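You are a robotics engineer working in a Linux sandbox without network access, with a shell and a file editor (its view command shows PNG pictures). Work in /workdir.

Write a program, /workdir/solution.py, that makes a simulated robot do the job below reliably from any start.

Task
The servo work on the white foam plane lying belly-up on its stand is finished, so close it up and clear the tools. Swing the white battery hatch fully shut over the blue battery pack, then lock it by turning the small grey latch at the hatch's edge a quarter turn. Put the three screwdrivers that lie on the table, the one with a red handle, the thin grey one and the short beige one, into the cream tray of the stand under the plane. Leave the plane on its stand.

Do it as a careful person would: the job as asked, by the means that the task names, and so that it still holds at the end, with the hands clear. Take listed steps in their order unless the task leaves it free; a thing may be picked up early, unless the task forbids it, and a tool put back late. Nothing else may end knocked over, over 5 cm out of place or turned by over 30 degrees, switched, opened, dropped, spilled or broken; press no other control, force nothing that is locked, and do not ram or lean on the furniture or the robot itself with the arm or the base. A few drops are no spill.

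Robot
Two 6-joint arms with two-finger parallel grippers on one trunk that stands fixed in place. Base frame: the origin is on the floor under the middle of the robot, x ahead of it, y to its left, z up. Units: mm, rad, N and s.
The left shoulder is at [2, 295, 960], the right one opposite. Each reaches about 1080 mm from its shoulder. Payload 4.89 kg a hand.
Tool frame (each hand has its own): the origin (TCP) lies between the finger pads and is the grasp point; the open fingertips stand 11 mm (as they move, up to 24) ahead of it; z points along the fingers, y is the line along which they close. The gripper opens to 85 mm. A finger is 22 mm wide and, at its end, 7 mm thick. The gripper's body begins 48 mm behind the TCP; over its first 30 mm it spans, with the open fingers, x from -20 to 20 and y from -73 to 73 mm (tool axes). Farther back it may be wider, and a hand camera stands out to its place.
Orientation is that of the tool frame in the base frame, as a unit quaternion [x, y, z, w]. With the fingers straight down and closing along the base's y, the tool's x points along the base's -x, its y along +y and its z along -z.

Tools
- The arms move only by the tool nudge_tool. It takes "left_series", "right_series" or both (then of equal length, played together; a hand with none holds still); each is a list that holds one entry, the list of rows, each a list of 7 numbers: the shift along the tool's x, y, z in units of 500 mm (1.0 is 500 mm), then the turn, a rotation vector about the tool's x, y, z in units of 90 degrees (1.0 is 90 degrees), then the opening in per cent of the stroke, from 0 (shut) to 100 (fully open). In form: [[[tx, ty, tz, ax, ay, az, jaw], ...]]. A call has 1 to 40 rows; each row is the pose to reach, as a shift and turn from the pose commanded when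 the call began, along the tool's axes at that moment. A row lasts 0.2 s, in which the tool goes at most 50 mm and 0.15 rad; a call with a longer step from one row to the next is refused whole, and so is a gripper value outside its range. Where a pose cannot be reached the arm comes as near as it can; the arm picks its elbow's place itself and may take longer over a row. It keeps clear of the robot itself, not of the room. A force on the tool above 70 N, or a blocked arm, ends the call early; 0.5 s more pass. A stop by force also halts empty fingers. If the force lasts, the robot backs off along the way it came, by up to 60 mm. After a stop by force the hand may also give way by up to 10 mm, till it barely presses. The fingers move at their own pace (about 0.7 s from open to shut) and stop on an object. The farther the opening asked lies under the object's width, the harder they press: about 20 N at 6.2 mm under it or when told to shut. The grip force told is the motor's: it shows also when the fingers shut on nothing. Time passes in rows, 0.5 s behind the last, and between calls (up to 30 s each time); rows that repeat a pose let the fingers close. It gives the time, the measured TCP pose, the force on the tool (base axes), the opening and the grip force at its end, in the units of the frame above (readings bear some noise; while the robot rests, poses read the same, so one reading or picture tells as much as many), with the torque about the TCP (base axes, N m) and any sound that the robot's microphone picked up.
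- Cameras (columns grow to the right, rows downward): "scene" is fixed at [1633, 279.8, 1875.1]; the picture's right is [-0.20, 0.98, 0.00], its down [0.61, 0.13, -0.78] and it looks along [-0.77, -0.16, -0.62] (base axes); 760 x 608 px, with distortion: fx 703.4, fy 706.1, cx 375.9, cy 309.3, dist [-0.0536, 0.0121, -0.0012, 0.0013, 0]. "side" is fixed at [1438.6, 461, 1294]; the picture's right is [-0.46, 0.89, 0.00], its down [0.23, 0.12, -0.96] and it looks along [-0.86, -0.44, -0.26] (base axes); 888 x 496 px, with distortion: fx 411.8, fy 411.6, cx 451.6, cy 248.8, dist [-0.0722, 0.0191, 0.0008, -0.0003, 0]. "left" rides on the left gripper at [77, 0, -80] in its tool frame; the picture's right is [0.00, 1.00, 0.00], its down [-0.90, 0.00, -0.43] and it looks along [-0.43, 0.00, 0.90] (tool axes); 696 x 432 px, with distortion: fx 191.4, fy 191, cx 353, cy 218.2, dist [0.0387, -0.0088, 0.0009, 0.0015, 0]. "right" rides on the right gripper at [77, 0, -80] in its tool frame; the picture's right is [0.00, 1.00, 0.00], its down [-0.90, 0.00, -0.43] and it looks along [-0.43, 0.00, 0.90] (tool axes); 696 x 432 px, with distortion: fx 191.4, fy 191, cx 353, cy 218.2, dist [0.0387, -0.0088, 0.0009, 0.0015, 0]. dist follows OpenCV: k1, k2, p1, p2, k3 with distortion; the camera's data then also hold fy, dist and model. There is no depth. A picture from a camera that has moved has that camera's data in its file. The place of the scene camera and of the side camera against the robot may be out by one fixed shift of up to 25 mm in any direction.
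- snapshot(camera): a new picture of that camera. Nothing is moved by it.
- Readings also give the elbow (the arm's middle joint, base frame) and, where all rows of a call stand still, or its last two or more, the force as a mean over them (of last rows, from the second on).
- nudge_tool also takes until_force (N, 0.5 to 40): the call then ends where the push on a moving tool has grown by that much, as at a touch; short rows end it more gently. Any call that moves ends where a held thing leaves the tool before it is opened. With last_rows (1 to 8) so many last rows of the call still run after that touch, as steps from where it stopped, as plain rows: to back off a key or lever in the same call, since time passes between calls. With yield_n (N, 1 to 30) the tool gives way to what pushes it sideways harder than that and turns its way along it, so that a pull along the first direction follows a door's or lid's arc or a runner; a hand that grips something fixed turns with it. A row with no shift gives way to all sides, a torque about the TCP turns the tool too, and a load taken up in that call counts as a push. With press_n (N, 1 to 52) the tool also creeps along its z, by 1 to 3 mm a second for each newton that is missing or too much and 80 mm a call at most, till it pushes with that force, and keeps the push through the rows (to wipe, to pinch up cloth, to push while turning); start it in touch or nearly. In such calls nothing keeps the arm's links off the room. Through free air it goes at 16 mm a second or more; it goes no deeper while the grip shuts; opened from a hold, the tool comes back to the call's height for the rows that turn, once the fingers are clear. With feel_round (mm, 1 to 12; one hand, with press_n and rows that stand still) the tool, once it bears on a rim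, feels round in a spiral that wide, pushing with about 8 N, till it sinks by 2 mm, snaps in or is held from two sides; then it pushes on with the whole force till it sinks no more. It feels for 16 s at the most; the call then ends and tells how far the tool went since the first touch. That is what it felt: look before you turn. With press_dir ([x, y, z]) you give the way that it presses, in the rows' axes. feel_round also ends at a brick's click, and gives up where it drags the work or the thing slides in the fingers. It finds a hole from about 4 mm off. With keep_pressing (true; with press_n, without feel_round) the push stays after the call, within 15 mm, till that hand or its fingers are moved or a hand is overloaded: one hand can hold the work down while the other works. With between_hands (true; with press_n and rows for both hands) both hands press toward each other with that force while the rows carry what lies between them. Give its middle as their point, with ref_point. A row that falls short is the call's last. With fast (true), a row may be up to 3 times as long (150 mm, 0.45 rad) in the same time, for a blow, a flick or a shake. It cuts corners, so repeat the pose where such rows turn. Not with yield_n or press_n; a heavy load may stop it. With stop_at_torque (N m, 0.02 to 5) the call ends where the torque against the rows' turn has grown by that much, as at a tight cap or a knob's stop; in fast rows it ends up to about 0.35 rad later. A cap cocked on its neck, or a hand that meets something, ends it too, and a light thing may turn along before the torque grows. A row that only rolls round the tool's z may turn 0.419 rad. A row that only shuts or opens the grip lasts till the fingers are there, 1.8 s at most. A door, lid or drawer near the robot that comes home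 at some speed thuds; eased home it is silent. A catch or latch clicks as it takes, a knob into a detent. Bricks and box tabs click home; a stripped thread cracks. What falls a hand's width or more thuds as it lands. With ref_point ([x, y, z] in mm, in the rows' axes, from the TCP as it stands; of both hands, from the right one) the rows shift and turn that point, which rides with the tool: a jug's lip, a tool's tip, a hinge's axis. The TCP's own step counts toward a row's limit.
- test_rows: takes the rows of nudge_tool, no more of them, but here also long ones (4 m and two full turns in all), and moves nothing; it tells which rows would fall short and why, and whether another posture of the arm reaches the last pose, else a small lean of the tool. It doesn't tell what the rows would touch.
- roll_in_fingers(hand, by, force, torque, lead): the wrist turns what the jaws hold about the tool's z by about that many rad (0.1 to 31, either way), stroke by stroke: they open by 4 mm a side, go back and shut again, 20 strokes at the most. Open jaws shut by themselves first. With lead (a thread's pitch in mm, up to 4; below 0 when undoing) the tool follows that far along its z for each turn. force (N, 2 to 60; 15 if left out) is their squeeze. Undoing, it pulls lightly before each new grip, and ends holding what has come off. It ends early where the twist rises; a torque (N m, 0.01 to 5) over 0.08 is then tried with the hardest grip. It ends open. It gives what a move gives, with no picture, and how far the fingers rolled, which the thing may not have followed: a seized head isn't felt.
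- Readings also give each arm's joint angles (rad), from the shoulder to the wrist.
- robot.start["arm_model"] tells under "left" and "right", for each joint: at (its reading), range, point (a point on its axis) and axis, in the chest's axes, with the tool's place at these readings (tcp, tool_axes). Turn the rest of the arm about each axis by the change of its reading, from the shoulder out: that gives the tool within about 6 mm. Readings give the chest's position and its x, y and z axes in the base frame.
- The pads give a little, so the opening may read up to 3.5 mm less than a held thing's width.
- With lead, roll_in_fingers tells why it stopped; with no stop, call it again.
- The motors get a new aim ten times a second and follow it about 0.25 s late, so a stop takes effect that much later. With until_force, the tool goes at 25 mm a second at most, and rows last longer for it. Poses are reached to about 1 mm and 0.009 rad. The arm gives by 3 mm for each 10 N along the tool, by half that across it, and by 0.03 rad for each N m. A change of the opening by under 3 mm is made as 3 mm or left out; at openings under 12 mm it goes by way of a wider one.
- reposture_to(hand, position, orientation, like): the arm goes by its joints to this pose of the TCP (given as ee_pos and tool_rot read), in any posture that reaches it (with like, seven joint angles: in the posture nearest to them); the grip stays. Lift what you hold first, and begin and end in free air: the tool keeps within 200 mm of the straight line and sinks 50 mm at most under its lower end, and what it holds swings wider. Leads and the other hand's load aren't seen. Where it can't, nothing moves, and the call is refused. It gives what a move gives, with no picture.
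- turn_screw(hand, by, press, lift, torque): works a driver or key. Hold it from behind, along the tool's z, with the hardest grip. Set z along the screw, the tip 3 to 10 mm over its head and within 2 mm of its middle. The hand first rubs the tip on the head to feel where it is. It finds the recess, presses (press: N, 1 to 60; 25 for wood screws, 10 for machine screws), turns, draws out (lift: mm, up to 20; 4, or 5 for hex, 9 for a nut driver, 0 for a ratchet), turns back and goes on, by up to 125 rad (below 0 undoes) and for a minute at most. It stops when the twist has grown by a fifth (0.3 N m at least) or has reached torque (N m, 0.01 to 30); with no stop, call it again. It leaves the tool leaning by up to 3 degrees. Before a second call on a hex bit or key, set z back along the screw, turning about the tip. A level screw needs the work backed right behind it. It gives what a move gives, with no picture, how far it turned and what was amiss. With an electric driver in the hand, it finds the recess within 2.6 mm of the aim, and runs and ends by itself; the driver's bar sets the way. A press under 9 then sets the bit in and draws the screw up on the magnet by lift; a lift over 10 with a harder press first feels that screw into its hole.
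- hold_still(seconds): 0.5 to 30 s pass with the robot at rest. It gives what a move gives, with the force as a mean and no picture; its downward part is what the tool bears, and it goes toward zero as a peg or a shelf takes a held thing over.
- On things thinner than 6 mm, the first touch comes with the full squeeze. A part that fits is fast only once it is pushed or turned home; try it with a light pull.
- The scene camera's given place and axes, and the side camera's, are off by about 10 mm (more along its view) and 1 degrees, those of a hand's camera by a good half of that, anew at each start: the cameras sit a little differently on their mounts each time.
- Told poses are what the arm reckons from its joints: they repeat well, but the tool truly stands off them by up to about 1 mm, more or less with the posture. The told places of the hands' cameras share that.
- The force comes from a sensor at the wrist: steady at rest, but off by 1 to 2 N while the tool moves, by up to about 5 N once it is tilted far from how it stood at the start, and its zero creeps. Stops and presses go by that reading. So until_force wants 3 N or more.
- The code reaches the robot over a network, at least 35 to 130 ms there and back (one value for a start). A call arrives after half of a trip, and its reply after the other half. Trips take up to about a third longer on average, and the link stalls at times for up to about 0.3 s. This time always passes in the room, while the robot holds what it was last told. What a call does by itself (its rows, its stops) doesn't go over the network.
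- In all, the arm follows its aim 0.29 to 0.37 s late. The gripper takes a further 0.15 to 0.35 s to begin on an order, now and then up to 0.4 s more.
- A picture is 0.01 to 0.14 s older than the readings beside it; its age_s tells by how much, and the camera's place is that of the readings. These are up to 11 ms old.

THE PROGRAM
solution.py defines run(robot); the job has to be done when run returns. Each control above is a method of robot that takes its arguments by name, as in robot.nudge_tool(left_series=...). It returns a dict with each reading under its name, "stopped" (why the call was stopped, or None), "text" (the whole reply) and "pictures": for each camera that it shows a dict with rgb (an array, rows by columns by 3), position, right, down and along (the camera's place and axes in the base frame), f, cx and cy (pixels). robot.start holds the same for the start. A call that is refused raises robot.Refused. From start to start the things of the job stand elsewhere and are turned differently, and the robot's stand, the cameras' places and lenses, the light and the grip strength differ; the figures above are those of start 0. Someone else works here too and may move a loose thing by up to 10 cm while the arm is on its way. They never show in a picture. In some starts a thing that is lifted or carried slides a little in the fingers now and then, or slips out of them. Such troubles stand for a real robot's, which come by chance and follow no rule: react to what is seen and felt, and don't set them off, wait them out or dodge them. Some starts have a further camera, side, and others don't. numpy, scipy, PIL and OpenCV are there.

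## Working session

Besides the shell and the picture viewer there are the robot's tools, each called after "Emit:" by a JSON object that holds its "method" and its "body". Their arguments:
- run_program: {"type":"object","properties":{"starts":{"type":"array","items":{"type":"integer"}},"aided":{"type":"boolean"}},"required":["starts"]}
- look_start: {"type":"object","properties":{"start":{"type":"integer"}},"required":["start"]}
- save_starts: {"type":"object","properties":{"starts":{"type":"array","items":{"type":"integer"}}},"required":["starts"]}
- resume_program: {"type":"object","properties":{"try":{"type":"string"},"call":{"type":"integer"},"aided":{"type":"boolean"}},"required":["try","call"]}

Start 0 reads:
clock: 0.0
left_ee_pos: [365.1, 131.1, 1319.4]
left_tool_rot: [0.0, 1.0, 0.0, 0.0]
left_force: [0.0, 0.0, 0.0]
left_ft_torque: [0.0, 0.0, 0.0]
left_opening: 85.2
left_finger_force: 0.1
left_joint angles: [0.433, -0.119, 0.0, 1.215, 1.096, 1.571, 0.433]
left_elbow: [11.0, 435.0, 1382.0]
right_ee_pos: [353.2, -159.7, 1377.3]
right_tool_rot: [0.0, 1.0, 0.0, 0.0]
right_force: [0.0, 0.0, 0.0]
right_ft_torque: [0.0, 0.0, 0.0]
right_opening: 85.2
right_finger_force: 0.0
right_joint angles: [0.377, -0.103, 0.0, 1.026, 0.922, 1.571, 0.377]
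right_elbow: [17.1, -429.9, 1383.0]
chest position: [-0.1, 0.1, 960.1]
chest axes: [[1.0, 0.0, 0.0], [0.0, 1.0, 0.0], [0.0, 0.0, 1.0]]
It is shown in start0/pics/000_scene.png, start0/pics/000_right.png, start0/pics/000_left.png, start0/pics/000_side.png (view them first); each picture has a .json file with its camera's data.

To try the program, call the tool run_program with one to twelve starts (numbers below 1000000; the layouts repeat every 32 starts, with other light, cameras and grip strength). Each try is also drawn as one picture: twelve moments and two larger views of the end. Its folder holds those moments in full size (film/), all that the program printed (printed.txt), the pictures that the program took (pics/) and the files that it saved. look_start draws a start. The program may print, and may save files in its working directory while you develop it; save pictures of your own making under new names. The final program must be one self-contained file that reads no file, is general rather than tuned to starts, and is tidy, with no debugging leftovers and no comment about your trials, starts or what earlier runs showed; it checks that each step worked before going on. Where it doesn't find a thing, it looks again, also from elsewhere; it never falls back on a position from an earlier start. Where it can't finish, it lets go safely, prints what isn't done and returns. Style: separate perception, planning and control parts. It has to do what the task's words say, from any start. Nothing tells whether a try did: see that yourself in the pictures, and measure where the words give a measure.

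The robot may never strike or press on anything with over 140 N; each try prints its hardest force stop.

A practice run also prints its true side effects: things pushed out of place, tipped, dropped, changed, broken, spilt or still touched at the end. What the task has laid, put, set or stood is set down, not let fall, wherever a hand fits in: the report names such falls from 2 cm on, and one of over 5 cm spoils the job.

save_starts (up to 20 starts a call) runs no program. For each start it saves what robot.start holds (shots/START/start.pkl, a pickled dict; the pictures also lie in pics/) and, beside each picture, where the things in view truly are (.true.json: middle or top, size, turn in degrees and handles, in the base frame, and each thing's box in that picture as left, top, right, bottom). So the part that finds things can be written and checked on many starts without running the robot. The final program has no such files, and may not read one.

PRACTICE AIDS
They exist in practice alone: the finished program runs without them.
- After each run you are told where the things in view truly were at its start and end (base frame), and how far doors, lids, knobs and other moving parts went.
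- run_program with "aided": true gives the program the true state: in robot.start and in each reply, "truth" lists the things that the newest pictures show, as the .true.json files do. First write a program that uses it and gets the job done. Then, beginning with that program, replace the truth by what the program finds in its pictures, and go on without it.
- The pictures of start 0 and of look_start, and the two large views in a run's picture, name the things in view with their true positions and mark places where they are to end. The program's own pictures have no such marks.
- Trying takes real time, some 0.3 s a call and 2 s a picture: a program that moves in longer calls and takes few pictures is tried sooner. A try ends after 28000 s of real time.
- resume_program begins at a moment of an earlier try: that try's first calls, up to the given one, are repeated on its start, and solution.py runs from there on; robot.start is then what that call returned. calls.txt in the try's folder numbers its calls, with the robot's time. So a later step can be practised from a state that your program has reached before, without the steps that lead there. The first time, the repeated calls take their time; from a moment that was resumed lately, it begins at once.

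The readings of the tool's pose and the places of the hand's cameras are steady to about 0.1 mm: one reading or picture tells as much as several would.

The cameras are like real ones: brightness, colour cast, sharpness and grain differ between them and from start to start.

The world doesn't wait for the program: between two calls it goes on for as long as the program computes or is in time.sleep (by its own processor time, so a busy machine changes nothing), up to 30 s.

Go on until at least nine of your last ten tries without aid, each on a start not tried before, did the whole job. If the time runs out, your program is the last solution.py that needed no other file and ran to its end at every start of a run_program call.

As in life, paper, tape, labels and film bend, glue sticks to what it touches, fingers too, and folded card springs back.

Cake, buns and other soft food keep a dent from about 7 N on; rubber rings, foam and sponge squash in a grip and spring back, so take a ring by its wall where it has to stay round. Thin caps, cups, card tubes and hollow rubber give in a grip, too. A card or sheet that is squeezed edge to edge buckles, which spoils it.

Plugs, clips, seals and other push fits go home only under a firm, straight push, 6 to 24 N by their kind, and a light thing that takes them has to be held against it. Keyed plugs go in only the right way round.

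```bash
cd /workdir; ls -laR . | head -50; cat start0/pics/*.json; nproc; free -g; python3 -c "import cv2, scipy, numpy; print(cv2.__version__, scipy.__version__, numpy.__version__)"; pip list 2>/dev/null
```

```text
.:
total 16
drwxr-xr-x  4 agent agent 4096 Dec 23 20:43 .
drwxr-xr-x 22 root  root  4096 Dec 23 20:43 ..
drwxr-xr-x  2 agent agent 4096 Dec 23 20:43 pics
drwxr-xr-x  3 agent agent 4096 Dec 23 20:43 start0

./pics:
total 8
drwxr-xr-x 2 agent agent 4096 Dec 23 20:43 .
drwxr-xr-x 4 agent agent 4096 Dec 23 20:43 ..

./start0:
total 12
drwxr-xr-x 3 agent agent 4096 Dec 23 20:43 .
drwxr-xr-x 4 agent agent 4096 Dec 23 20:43 ..
drwxr-xr-x 2 agent agent 4096 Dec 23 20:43 pics

./start0/pics:
total 2124
drwxr-xr-x 2 agent agent   4096 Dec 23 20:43 .
drwxr-xr-x 3 agent agent   4096 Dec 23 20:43 ..
-rw-r--r-- 1 agent agent    272 Jan  1  1970 000_left.json
-rw-r--r-- 1 agent agent 411378 Jan  1  1970 000_left.png
-rw-r--r-- 1 agent agent    272 Jan  1  1970 000_right.json
-rw-r--r-- 1 agent agent 434538 Jan  1  1970 000_right.png
-rw-r--r-- 1 agent agent    276 Jan  1  1970 000_scene.json
-rw-r--r-- 1 agent agent 674375 Jan  1  1970 000_scene.png
-rw-r--r-- 1 agent agent    276 Jan  1  1970 000_side.json
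-rw-r--r-- 1 agent agent 620248 Jan  1  1970 000_side.png
{"position": [288.3, 131.8, 1400.6], "right": [0.0003, 1.0, 0.0001], "down": [0.9035, -0.0003, 0.4286], "along": [0.4286, -0.0001, -0.9035], "f": 191.4, "cx": 353.0, "cy": 218.2, "fy": 191.0, "dist": [0.0387, -0.0088, 0.0009, 0.0015, 0], "model": "radial", "age_s": 0.019}{"position": [276.2, -159.8, 1457.4], "right": [0.0006, 1.0, 0.0005], "down": [0.9038, -0.0008, 0.4279], "along": [0.4279, 0.0002, -0.9038], "f": 191.4, "cx": 353.0, "cy": 218.2, "fy": 191.0, "dist": [0.0387, -0.0088, 0.0009, 0.0015, 0], "model": "radial", "age_s": 0.038}{"position": [1633.0, 279.8, 1875.1], "right": [-0.2036, 0.9791, 0.0], "down": [0.6091, 0.1266, -0.7829], "along": [-0.7665, -0.1594, -0.6221], "f": 703.4, "cx": 375.9, "cy": 309.3, "fy": 706.1, "dist": [-0.0536, 0.0121, -0.0012, 0.0013, 0], "model": "radial", "age_s": 0.064}{"position": [1438.6, 461.0, 1294.0], "right": [-0.4575, 0.8892, 0.0], "down": [0.2345, 0.1206, -0.9646], "along": [-0.8577, -0.4413, -0.2637], "f": 411.8, "cx": 451.6, "cy": 248.8, "fy": 411.6, "dist": [-0.0722, 0.0191, 0.0008, -0.0003, 0], "model": "radial", "age_s": 0.113}2
               total        used        free      shared  buff/cache   available
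Mem:               3           0           3           0           0           3
Swap:              0           0           0
4.12.0 1.16.1 2.3.5
```

View /workdir/start0/pics/000_scene.png

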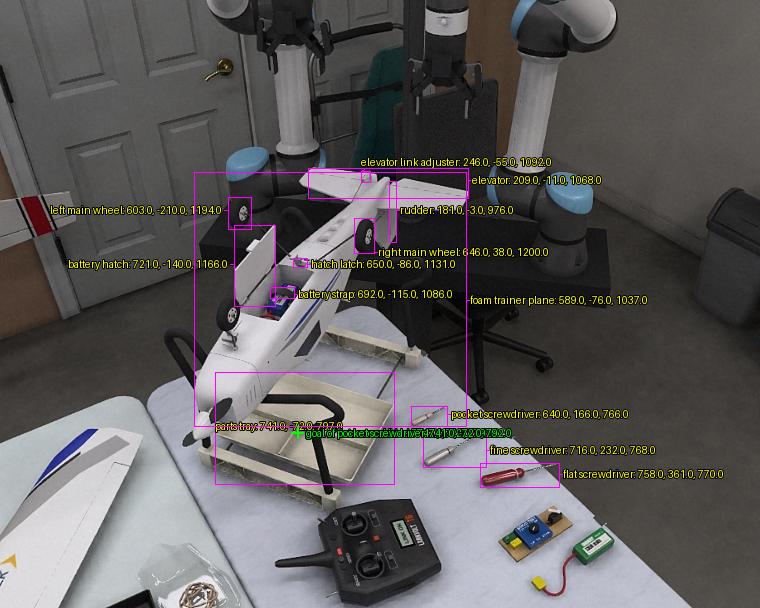

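View /workdir/start0/pics/000_right.png

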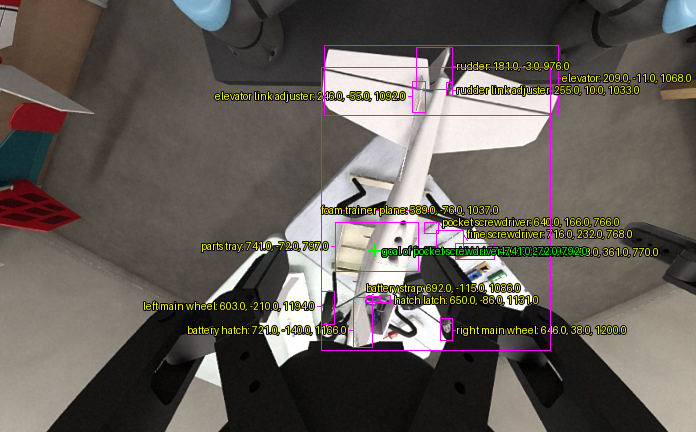

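View /workdir/start0/pics/000_left.png

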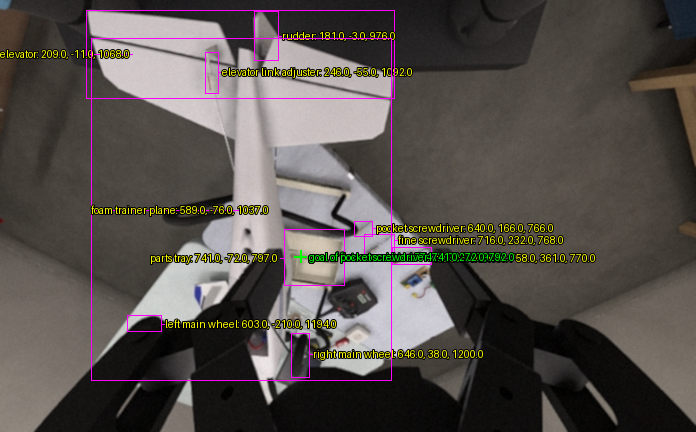

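View /workdir/start0/pics/000_side.png

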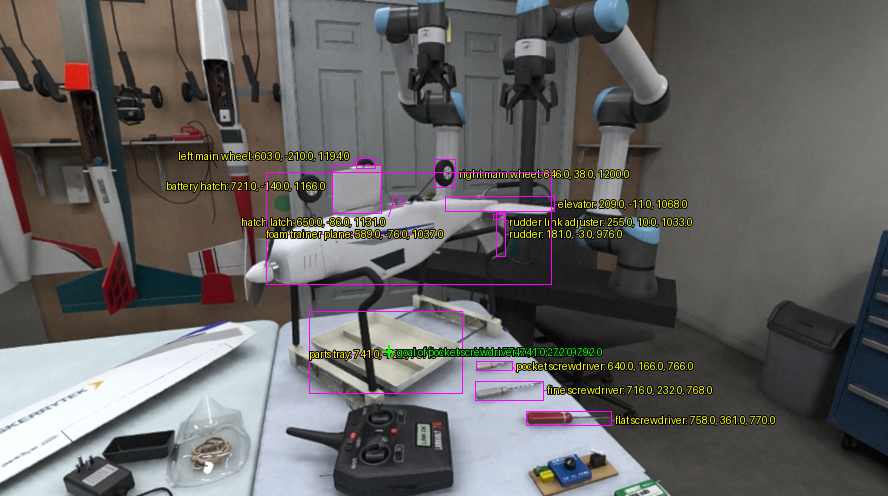

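Emit:
{"method": "save_starts", "body": {"starts": [0,1,2,3,4,5,6,7,8,9,10,11,12,13,14,15,16,17,18,19]}}

```text
shots/0: start.pkl, pics/000_scene.true.json, pics/000_right.true.json, pics/000_left.true.json, pics/000_side.true.json
shots/1: start.pkl, pics/000_scene.true.json, pics/000_right.true.json, pics/000_left.true.json, pics/000_side.true.json
shots/2: start.pkl, pics/000_scene.true.json, pics/000_right.true.json, pics/000_left.true.json, pics/000_side.true.json
shots/3: start.pkl, pics/000_scene.true.json, pics/000_right.true.json, pics/000_left.true.json, pics/000_side.true.json
shots/4: start.pkl, pics/000_scene.true.json, pics/000_right.true.json, pics/000_left.true.json, pics/000_side.true.json
shots/5: start.pkl, pics/000_scene.true.json, pics/000_right.true.json, pics/000_left.true.json, pics/000_side.true.json
shots/6: start.pkl, pics/000_scene.true.json, pics/000_right.true.json, pics/000_left.true.json, pics/000_side.true.json
shots/7: start.pkl, pics/000_scene.true.json, pics/000_right.true.json, pics/000_left.true.json, pics/000_side.true.json
shots/8: start.pkl, pics/000_scene.true.json, pics/000_right.true.json, pics/000_left.true.json, pics/000_side.true.json
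shots/9: start.pkl, pics/000_scene.true.json, pics/000_right.true.json, pics/000_left.true.json, pics/000_side.true.json
shots/10: start.pkl, pics/000_scene.true.json, pics/000_right.true.json, pics/000_left.true.json, pics/000_side.true.json
shots/11: start.pkl, pics/000_scene.true.json, pics/000_right.true.json, pics/000_left.true.json, pics/000_side.true.json
shots/12: start.pkl, pics/000_scene.true.json, pics/000_right.true.json, pics/000_left.true.json, pics/000_side.true.json
shots/13: start.pkl, pics/000_scene.true.json, pics/000_right.true.json, pics/000_left.true.json, pics/000_side.true.json
shots/14: start.pkl, pics/000_scene.true.json, pics/000_right.true.json, pics/000_left.true.json, pics/000_side.true.json
shots/15: start.pkl, pics/000_scene.true.json, pics/000_right.true.json, pics/000_left.true.json, pics/000_side.true.json
shots/16: start.pkl, pics/000_scene.true.json, pics/000_right.true.json, pics/000_left.true.json, pics/000_side.true.json
shots/17: start.pkl, pics/000_scene.true.json, pics/000_right.true.json, pics/000_left.true.json, pics/000_side.true.json
shots/18: start.pkl, pics/000_scene.true.json, pics/000_right.true.json, pics/000_left.true.json, pics/000_side.true.json
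shots/19: start.pkl, pics/000_scene.true.json, pics/000_right.true.json, pics/000_left.true.json, pics/000_side.true.json
```

```bash
cd /workdir; ls shots/0 shots/0/pics; cat shots/0/pics/000_scene.true.json; echo; python3 -c "
import pickle
d=pickle.load(open('shots/0/start.pkl','rb'))
for k,v in d.items():
    if k=='pictures':
        for c,p in v.items(): print(c,{a:(b if a!='rgb' else b.shape) for a,b in p.items()})
    else: print(k,repr(v))
"
```

```text
shots/0:
pics
start.pkl

shots/0/pics:
000_left.json
000_left.png
000_left.true.json
000_right.json
000_right.png
000_right.true.json
000_scene.json
000_scene.png
000_scene.true.json
000_side.json
000_side.png
000_side.true.json
{"time_s": 0.0, "things": [{"name": "battery hatch", "centre": [721.0, -140.0, 1166.0], "handles": [[725.0, -139.0, 1209.0]], "moves": "turns", "axis": [0.98, -0.17, -0.05], "pivot": [719.0, -147.0, 1120.0], "now": 80.0, "shut_open": [0.0, 165.0], "box": [234, 225, 275, 306]}, {"name": "hatch latch", "centre": [650.0, -86.0, 1131.0], "handles": [[650.0, -89.0, 1134.0]], "moves": "turns", "axis": [0.04, -0.03, 1.0], "pivot": [649.0, -89.0, 1126.0], "now": 90.0, "shut_open": [0.0, 90.0], "box": [293, 258, 307, 267]}, {"name": "flat screwdriver", "centre": [758.0, 361.0, 770.0], "size": [160.0, 22.0, 19.0], "yaw": 117.0, "tilt": 0, "foot_top_z": [760.0, 779.0], "box": [480, 463, 559, 487]}, {"name": "parts tray", "centre": [741.0, -72.0, 797.0], "size": [212.0, 300.0, 34.0], "yaw": 168.0, "tilt": 0, "foot_top_z": [780.0, 814.0], "box": [215, 372, 394, 484]}, {"name": "fine screwdriver", "centre": [716.0, 232.0, 768.0], "size": [155.0, 18.0, 16.0], "yaw": 135.0, "tilt": 0, "foot_top_z": [760.0, 776.0], "box": [423, 430, 486, 467]}, {"name": "pocket screwdriver", "centre": [640.0, 166.0, 766.0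], "size": [90.0, 14.0, 12.0], "yaw": 135.0, "tilt": 0, "foot_top_z": [760.0, 772.0], "box": [411, 406, 447, 426]}, {"name": "left main wheel", "centre": [603.0, -210.0, 1194.0], "moves": "turns", "axis": [-0.17, -0.98, -0.02], "pivot": [603.0, -210.0, 1194.0], "now": -0.2, "shut_open": [0.0, 360.0], "box": [228, 197, 251, 229]}, {"name": "elevator link adjuster", "centre": [246.0, -55.0, 1092.0], "handles": [[246.0, -55.0, 1092.0]], "moves": "turns", "axis": [-0.98, 0.17, 0.05], "pivot": [256.0, -57.0, 1091.0], "now": 360.0, "shut_open": [0.0, 1080.0], "box": [361, 171, 370, 182]}, {"name": "right main wheel", "centre": [646.0, 38.0, 1200.0], "moves": "turns", "axis": [-0.17, -0.98, -0.02], "pivot": [646.0, 38.0, 1200.0], "now": -0.2, "shut_open": [0.0, 360.0], "box": [354, 218, 374, 253]}, {"name": "elevator", "centre": [209.0, -11.0, 1068.0], "moves": "turns", "axis": [-0.17, -0.98, -0.02], "pivot": [226.0, -14.0, 1068.0], "now": 3.0, "shut_open": [0.0, 30.0], "box": [308, 168, 468, 198]}, {"name": "rudder link adjuster", "centre": [255.0, 10.0, 1033.0], "handles": [[255.0, 10.0, 1033.0]], "moves": "turns", "axis": [-0.98, 0.17, 0.05], "pivot": [264.0, 8.0, 1033.0], "now": -360.0, "shut_open": [0.0, 1080.0]}, {"name": "rudder", "centre": [181.0, -3.0, 976.0], "moves": "turns", "axis": [0.04, -0.03, 1.0], "pivot": [203.0, -7.0, 981.0], "now": -3.0, "shut_open": [0.0, 35.0], "box": [389, 181, 396, 242]}, {"name": "foam trainer plane", "centre": [589.0, -76.0, 1037.0], "size": [777.0, 400.0, 328.0], "yaw": 170.0, "tilt": 3, "foot_top_z": [851.0, 1223.0], "box": [194, 172, 466, 426]}, {"name": "battery strap", "centre": [692.0, -115.0, 1086.0], "corners": [[681.0, -128.0, 1073.0], [697.0, -130.0, 1080.0], [704.0, -91.0, 1089.0], [688.0, -88.0, 1090.0]], "top_z": 1095.0, "own_corners":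 [[696.0, -130.0, 1064.0], [680.0, -127.0, 1065.0], [688.0, -88.0, 1090.0], [704.0, -91.0, 1089.0]], "lies_open": 0.79, "box": [270, 287, 294, 298]}]}
stopped None
text 'clock: 0.0\nleft_ee_pos: [365.1, 131.1, 1319.4]\nleft_tool_rot: [0.0, 1.0, 0.0, 0.0]\nleft_force: [0.0, 0.0, 0.0]\nleft_ft_torque: [0.0, 0.0, 0.0]\nleft_opening: 85.2\nleft_finger_force: 0.1\nleft_joint angles: [0.433, -0.119, 0.0, 1.215, 1.096, 1.571, 0.433]\nleft_elbow: [11.0, 435.0, 1382.0]\nright_ee_pos: [353.2, -159.7, 1377.3]\nright_tool_rot: [0.0, 1.0, 0.0, 0.0]\nright_force: [0.0, 0.0, 0.0]\nright_ft_torque: [0.0, 0.0, 0.0]\nright_opening: 85.2\nright_finger_force: 0.0\nright_joint angles: [0.377, -0.103, 0.0, 1.026, 0.922, 1.571, 0.377]\nright_elbow: [17.1, -429.9, 1383.0]\nchest position: [-0.1, 0.1, 960.1]\nchest axes: [[1.0, 0.0, 0.0], [0.0, 1.0, 0.0], [0.0, 0.0, 1.0]]'
clock 0.0
left_ee_pos [365.1, 131.1, 1319.4]
left_tool_rot [0.0, 1.0, 0.0, 0.0]
left_force [0.0, 0.0, 0.0]
left_ft_torque [0.0, 0.0, 0.0]
left_opening 85.2
left_finger_force 0.1
left_joint angles [0.433, -0.119, 0.0, 1.215, 1.096, 1.571, 0.433]
left_elbow [11.0, 435.0, 1382.0]
right_ee_pos [353.2, -159.7, 1377.3]
right_tool_rot [0.0, 1.0, 0.0, 0.0]
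right_force [0.0, 0.0, 0.0]
right_ft_torque [0.0, 0.0, 0.0]
right_opening 85.2
right_finger_force 0.0
right_joint angles [0.377, -0.103, 0.0, 1.026, 0.922, 1.571, 0.377]
right_elbow [17.1, -429.9, 1383.0]
chest position [-0.1, 0.1, 960.1]
chest axes [[1.0, 0.0, 0.0], [0.0, 1.0, 0.0], [0.0, 0.0, 1.0]]
scene {'position': array([1633. ,  279.8, 1875.1]), 'right': array([-0.2036,  0.9791,  0.    ]), 'down': array([ 0.6091,  0.1266, -0.7829]), 'along': array([-0.7665, -0.1594, -0.6221]), 'f': 703.4, 'cx': 375.9, 'cy': 309.3, 'fy': 706.1, 'dist': array([-0.0536,  0.0121, -0.0012,  0.0013,  0.    ]), 'model': 'radial', 'age_s': 0.064, 'rgb': (608, 760, 3)}
right {'position': array([ 276.2, -159.8, 1457.4]), 'right': array([6.e-04, 1.e+00, 5.e-04]), 'down': array([ 9.038e-01, -8.000e-04,  4.279e-01]), 'along': array([ 4.279e-01,  2.000e-04, -9.038e-01]), 'f': 191.4, 'cx': 353.0, 'cy': 218.2, 'fy': 191.0, 'dist': array([ 0.0387, -0.0088,  0.0009,  0.0015,  0.    ]), 'model': 'radial', 'age_s': 0.038, 'rgb': (432, 696, 3)}
left {'position': array([ 288.3,  131.8, 1400.6]), 'right': array([3.e-04, 1.e+00, 1.e-04]), 'down': array([ 9.035e-01, -3.000e-04,  4.286e-01]), 'along': array([ 4.286e-01, -1.000e-04, -9.035e-01]), 'f': 191.4, 'cx': 353.0, 'cy': 218.2, 'fy': 191.0, 'dist': array([ 0.0387, -0.0088,  0.0009,  0.0015,  0.    ]), 'model': 'radial', 'age_s': 0.019, 'rgb': (432, 696, 3)}
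side {'position': array([1438.6,  461. , 1294. ]), 'right': array([-0.4575,  0.8892,  0.    ]), 'down': array([ 0.2345,  0.1206, -0.9646]), 'along': array([-0.8577, -0.4413, -0.2637]), 'f': 411.8, 'cx': 451.6, 'cy': 248.8, 'fy': 411.6, 'dist': array([-0.0722,  0.0191,  0.0008, -0.0003,  0.    ]), 'model': 'radial', 'age_s': 0.113, 'rgb': (496, 888, 3)}
arm_model {'left': {'at': [0.43319, -0.11868, 0.0, 1.21388, 1.09554, 1.57062, 0.43319], 'range': [[-2.96706, 2.96706], [-1.65806, 1.95477], [0.0, 0.0], [0.03491, 2.86234], [-1.15192, 4.76475], [-2.96706, 2.96706], [-3.05433, 3.05433]], 'point': [[60.0, 420.0, 0.0], [2.1, 294.8, 0.0], [2.1, 294.8, 0.0], [11.4, 434.8, 422.0], [327.7, 288.4, 601.5], [274.4, 173.2, 601.5], [365.2, 131.2, 501.5]], 'axis': [[0.0, 0.0, -1.0], [0.4198, 0.9076, 0.0], [0.0, 0.0, 0.0], [0.4198, 0.9076, 0.0], [-0.4198, -0.9076, 0.0], [0.9076, -0.4198, 0.0002], [-0.0001, 0.0002, 1.0]], 'slides': [False, False, False, False, False, False, False], 'tcp': [365.2, 131.1, 359.4], 'tool_axes': [[-1.0, 0.0, -0.0001], [0.0, 1.0, -0.0002], [0.0001, -0.0002, -1.0]]}, 'right': {'at': [0.37699, -0.10332, 0.0, 1.02556, 0.92188, 1.57045, 0.37717], 'range': [[-2.96706, 2.96706], [-1.65806, 1.95477], [0.0, 0.0], [0.03491, 2.86234], [-1.15192, 4.76475], [-2.96706, 2.96706], [-3.05433, 3.05433]], 'point': [[60.0, -420.0, 0.0], [9.2, -291.7, 0.0], [9.2, -291.7, 0.0], [16.7, -429.6, 422.7], [307.2, -314.6, 659.5], [260.4, -196.5, 659.5], [353.4, -159.7, 559.5]], 'axis': [[0.0, 0.0, 1.0], [-0.3681, 0.9298, 0.0], [0.0, 0.0, 0.0], [-0.3681, 0.9298, 0.0], [0.3681, -0.9298, 0.0], [-0.9298, -0.3681, 0.0005], [-0.0005, 0.0001, -1.0]], 'slides': [False, False, False, False, False, False, False], 'tcp': [353.3, -159.7, 417.4], 'tool_axes': [[-1.0, 0.0002, 0.0005], [0.0002, 1.0, 0.0001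], [-0.0005, 0.0001, -1.0]]}}
```

Emit:
{"method": "save_starts", "body": {"starts": [20,21,22,23,24,25,26,27,28,29,30,31]}}

```text
shots/20: start.pkl, pics/000_scene.true.json, pics/000_right.true.json, pics/000_left.true.json, pics/000_side.true.json
shots/21: start.pkl, pics/000_scene.true.json, pics/000_right.true.json, pics/000_left.true.json, pics/000_side.true.json
shots/22: start.pkl, pics/000_scene.true.json, pics/000_right.true.json, pics/000_left.true.json, pics/000_side.true.json
shots/23: start.pkl, pics/000_scene.true.json, pics/000_right.true.json, pics/000_left.true.json, pics/000_side.true.json
shots/24: start.pkl, pics/000_scene.true.json, pics/000_right.true.json, pics/000_left.true.json, pics/000_side.true.json
shots/25: start.pkl, pics/000_scene.true.json, pics/000_right.true.json, pics/000_left.true.json, pics/000_side.true.json
shots/26: start.pkl, pics/000_scene.true.json, pics/000_right.true.json, pics/000_left.true.json, pics/000_side.true.json
shots/27: start.pkl, pics/000_scene.true.json, pics/000_right.true.json, pics/000_left.true.json, pics/000_side.true.json
shots/28: start.pkl, pics/000_scene.true.json, pics/000_right.true.json, pics/000_left.true.json, pics/000_side.true.json
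shots/29: start.pkl, pics/000_scene.true.json, pics/000_right.true.json, pics/000_left.true.json, pics/000_side.true.json
shots/30: start.pkl, pics/000_scene.true.json, pics/000_right.true.json, pics/000_left.true.json, pics/000_side.true.json
shots/31: start.pkl, pics/000_scene.true.json, pics/000_right.true.json, pics/000_left.true.json, pics/000_side.true.json
```

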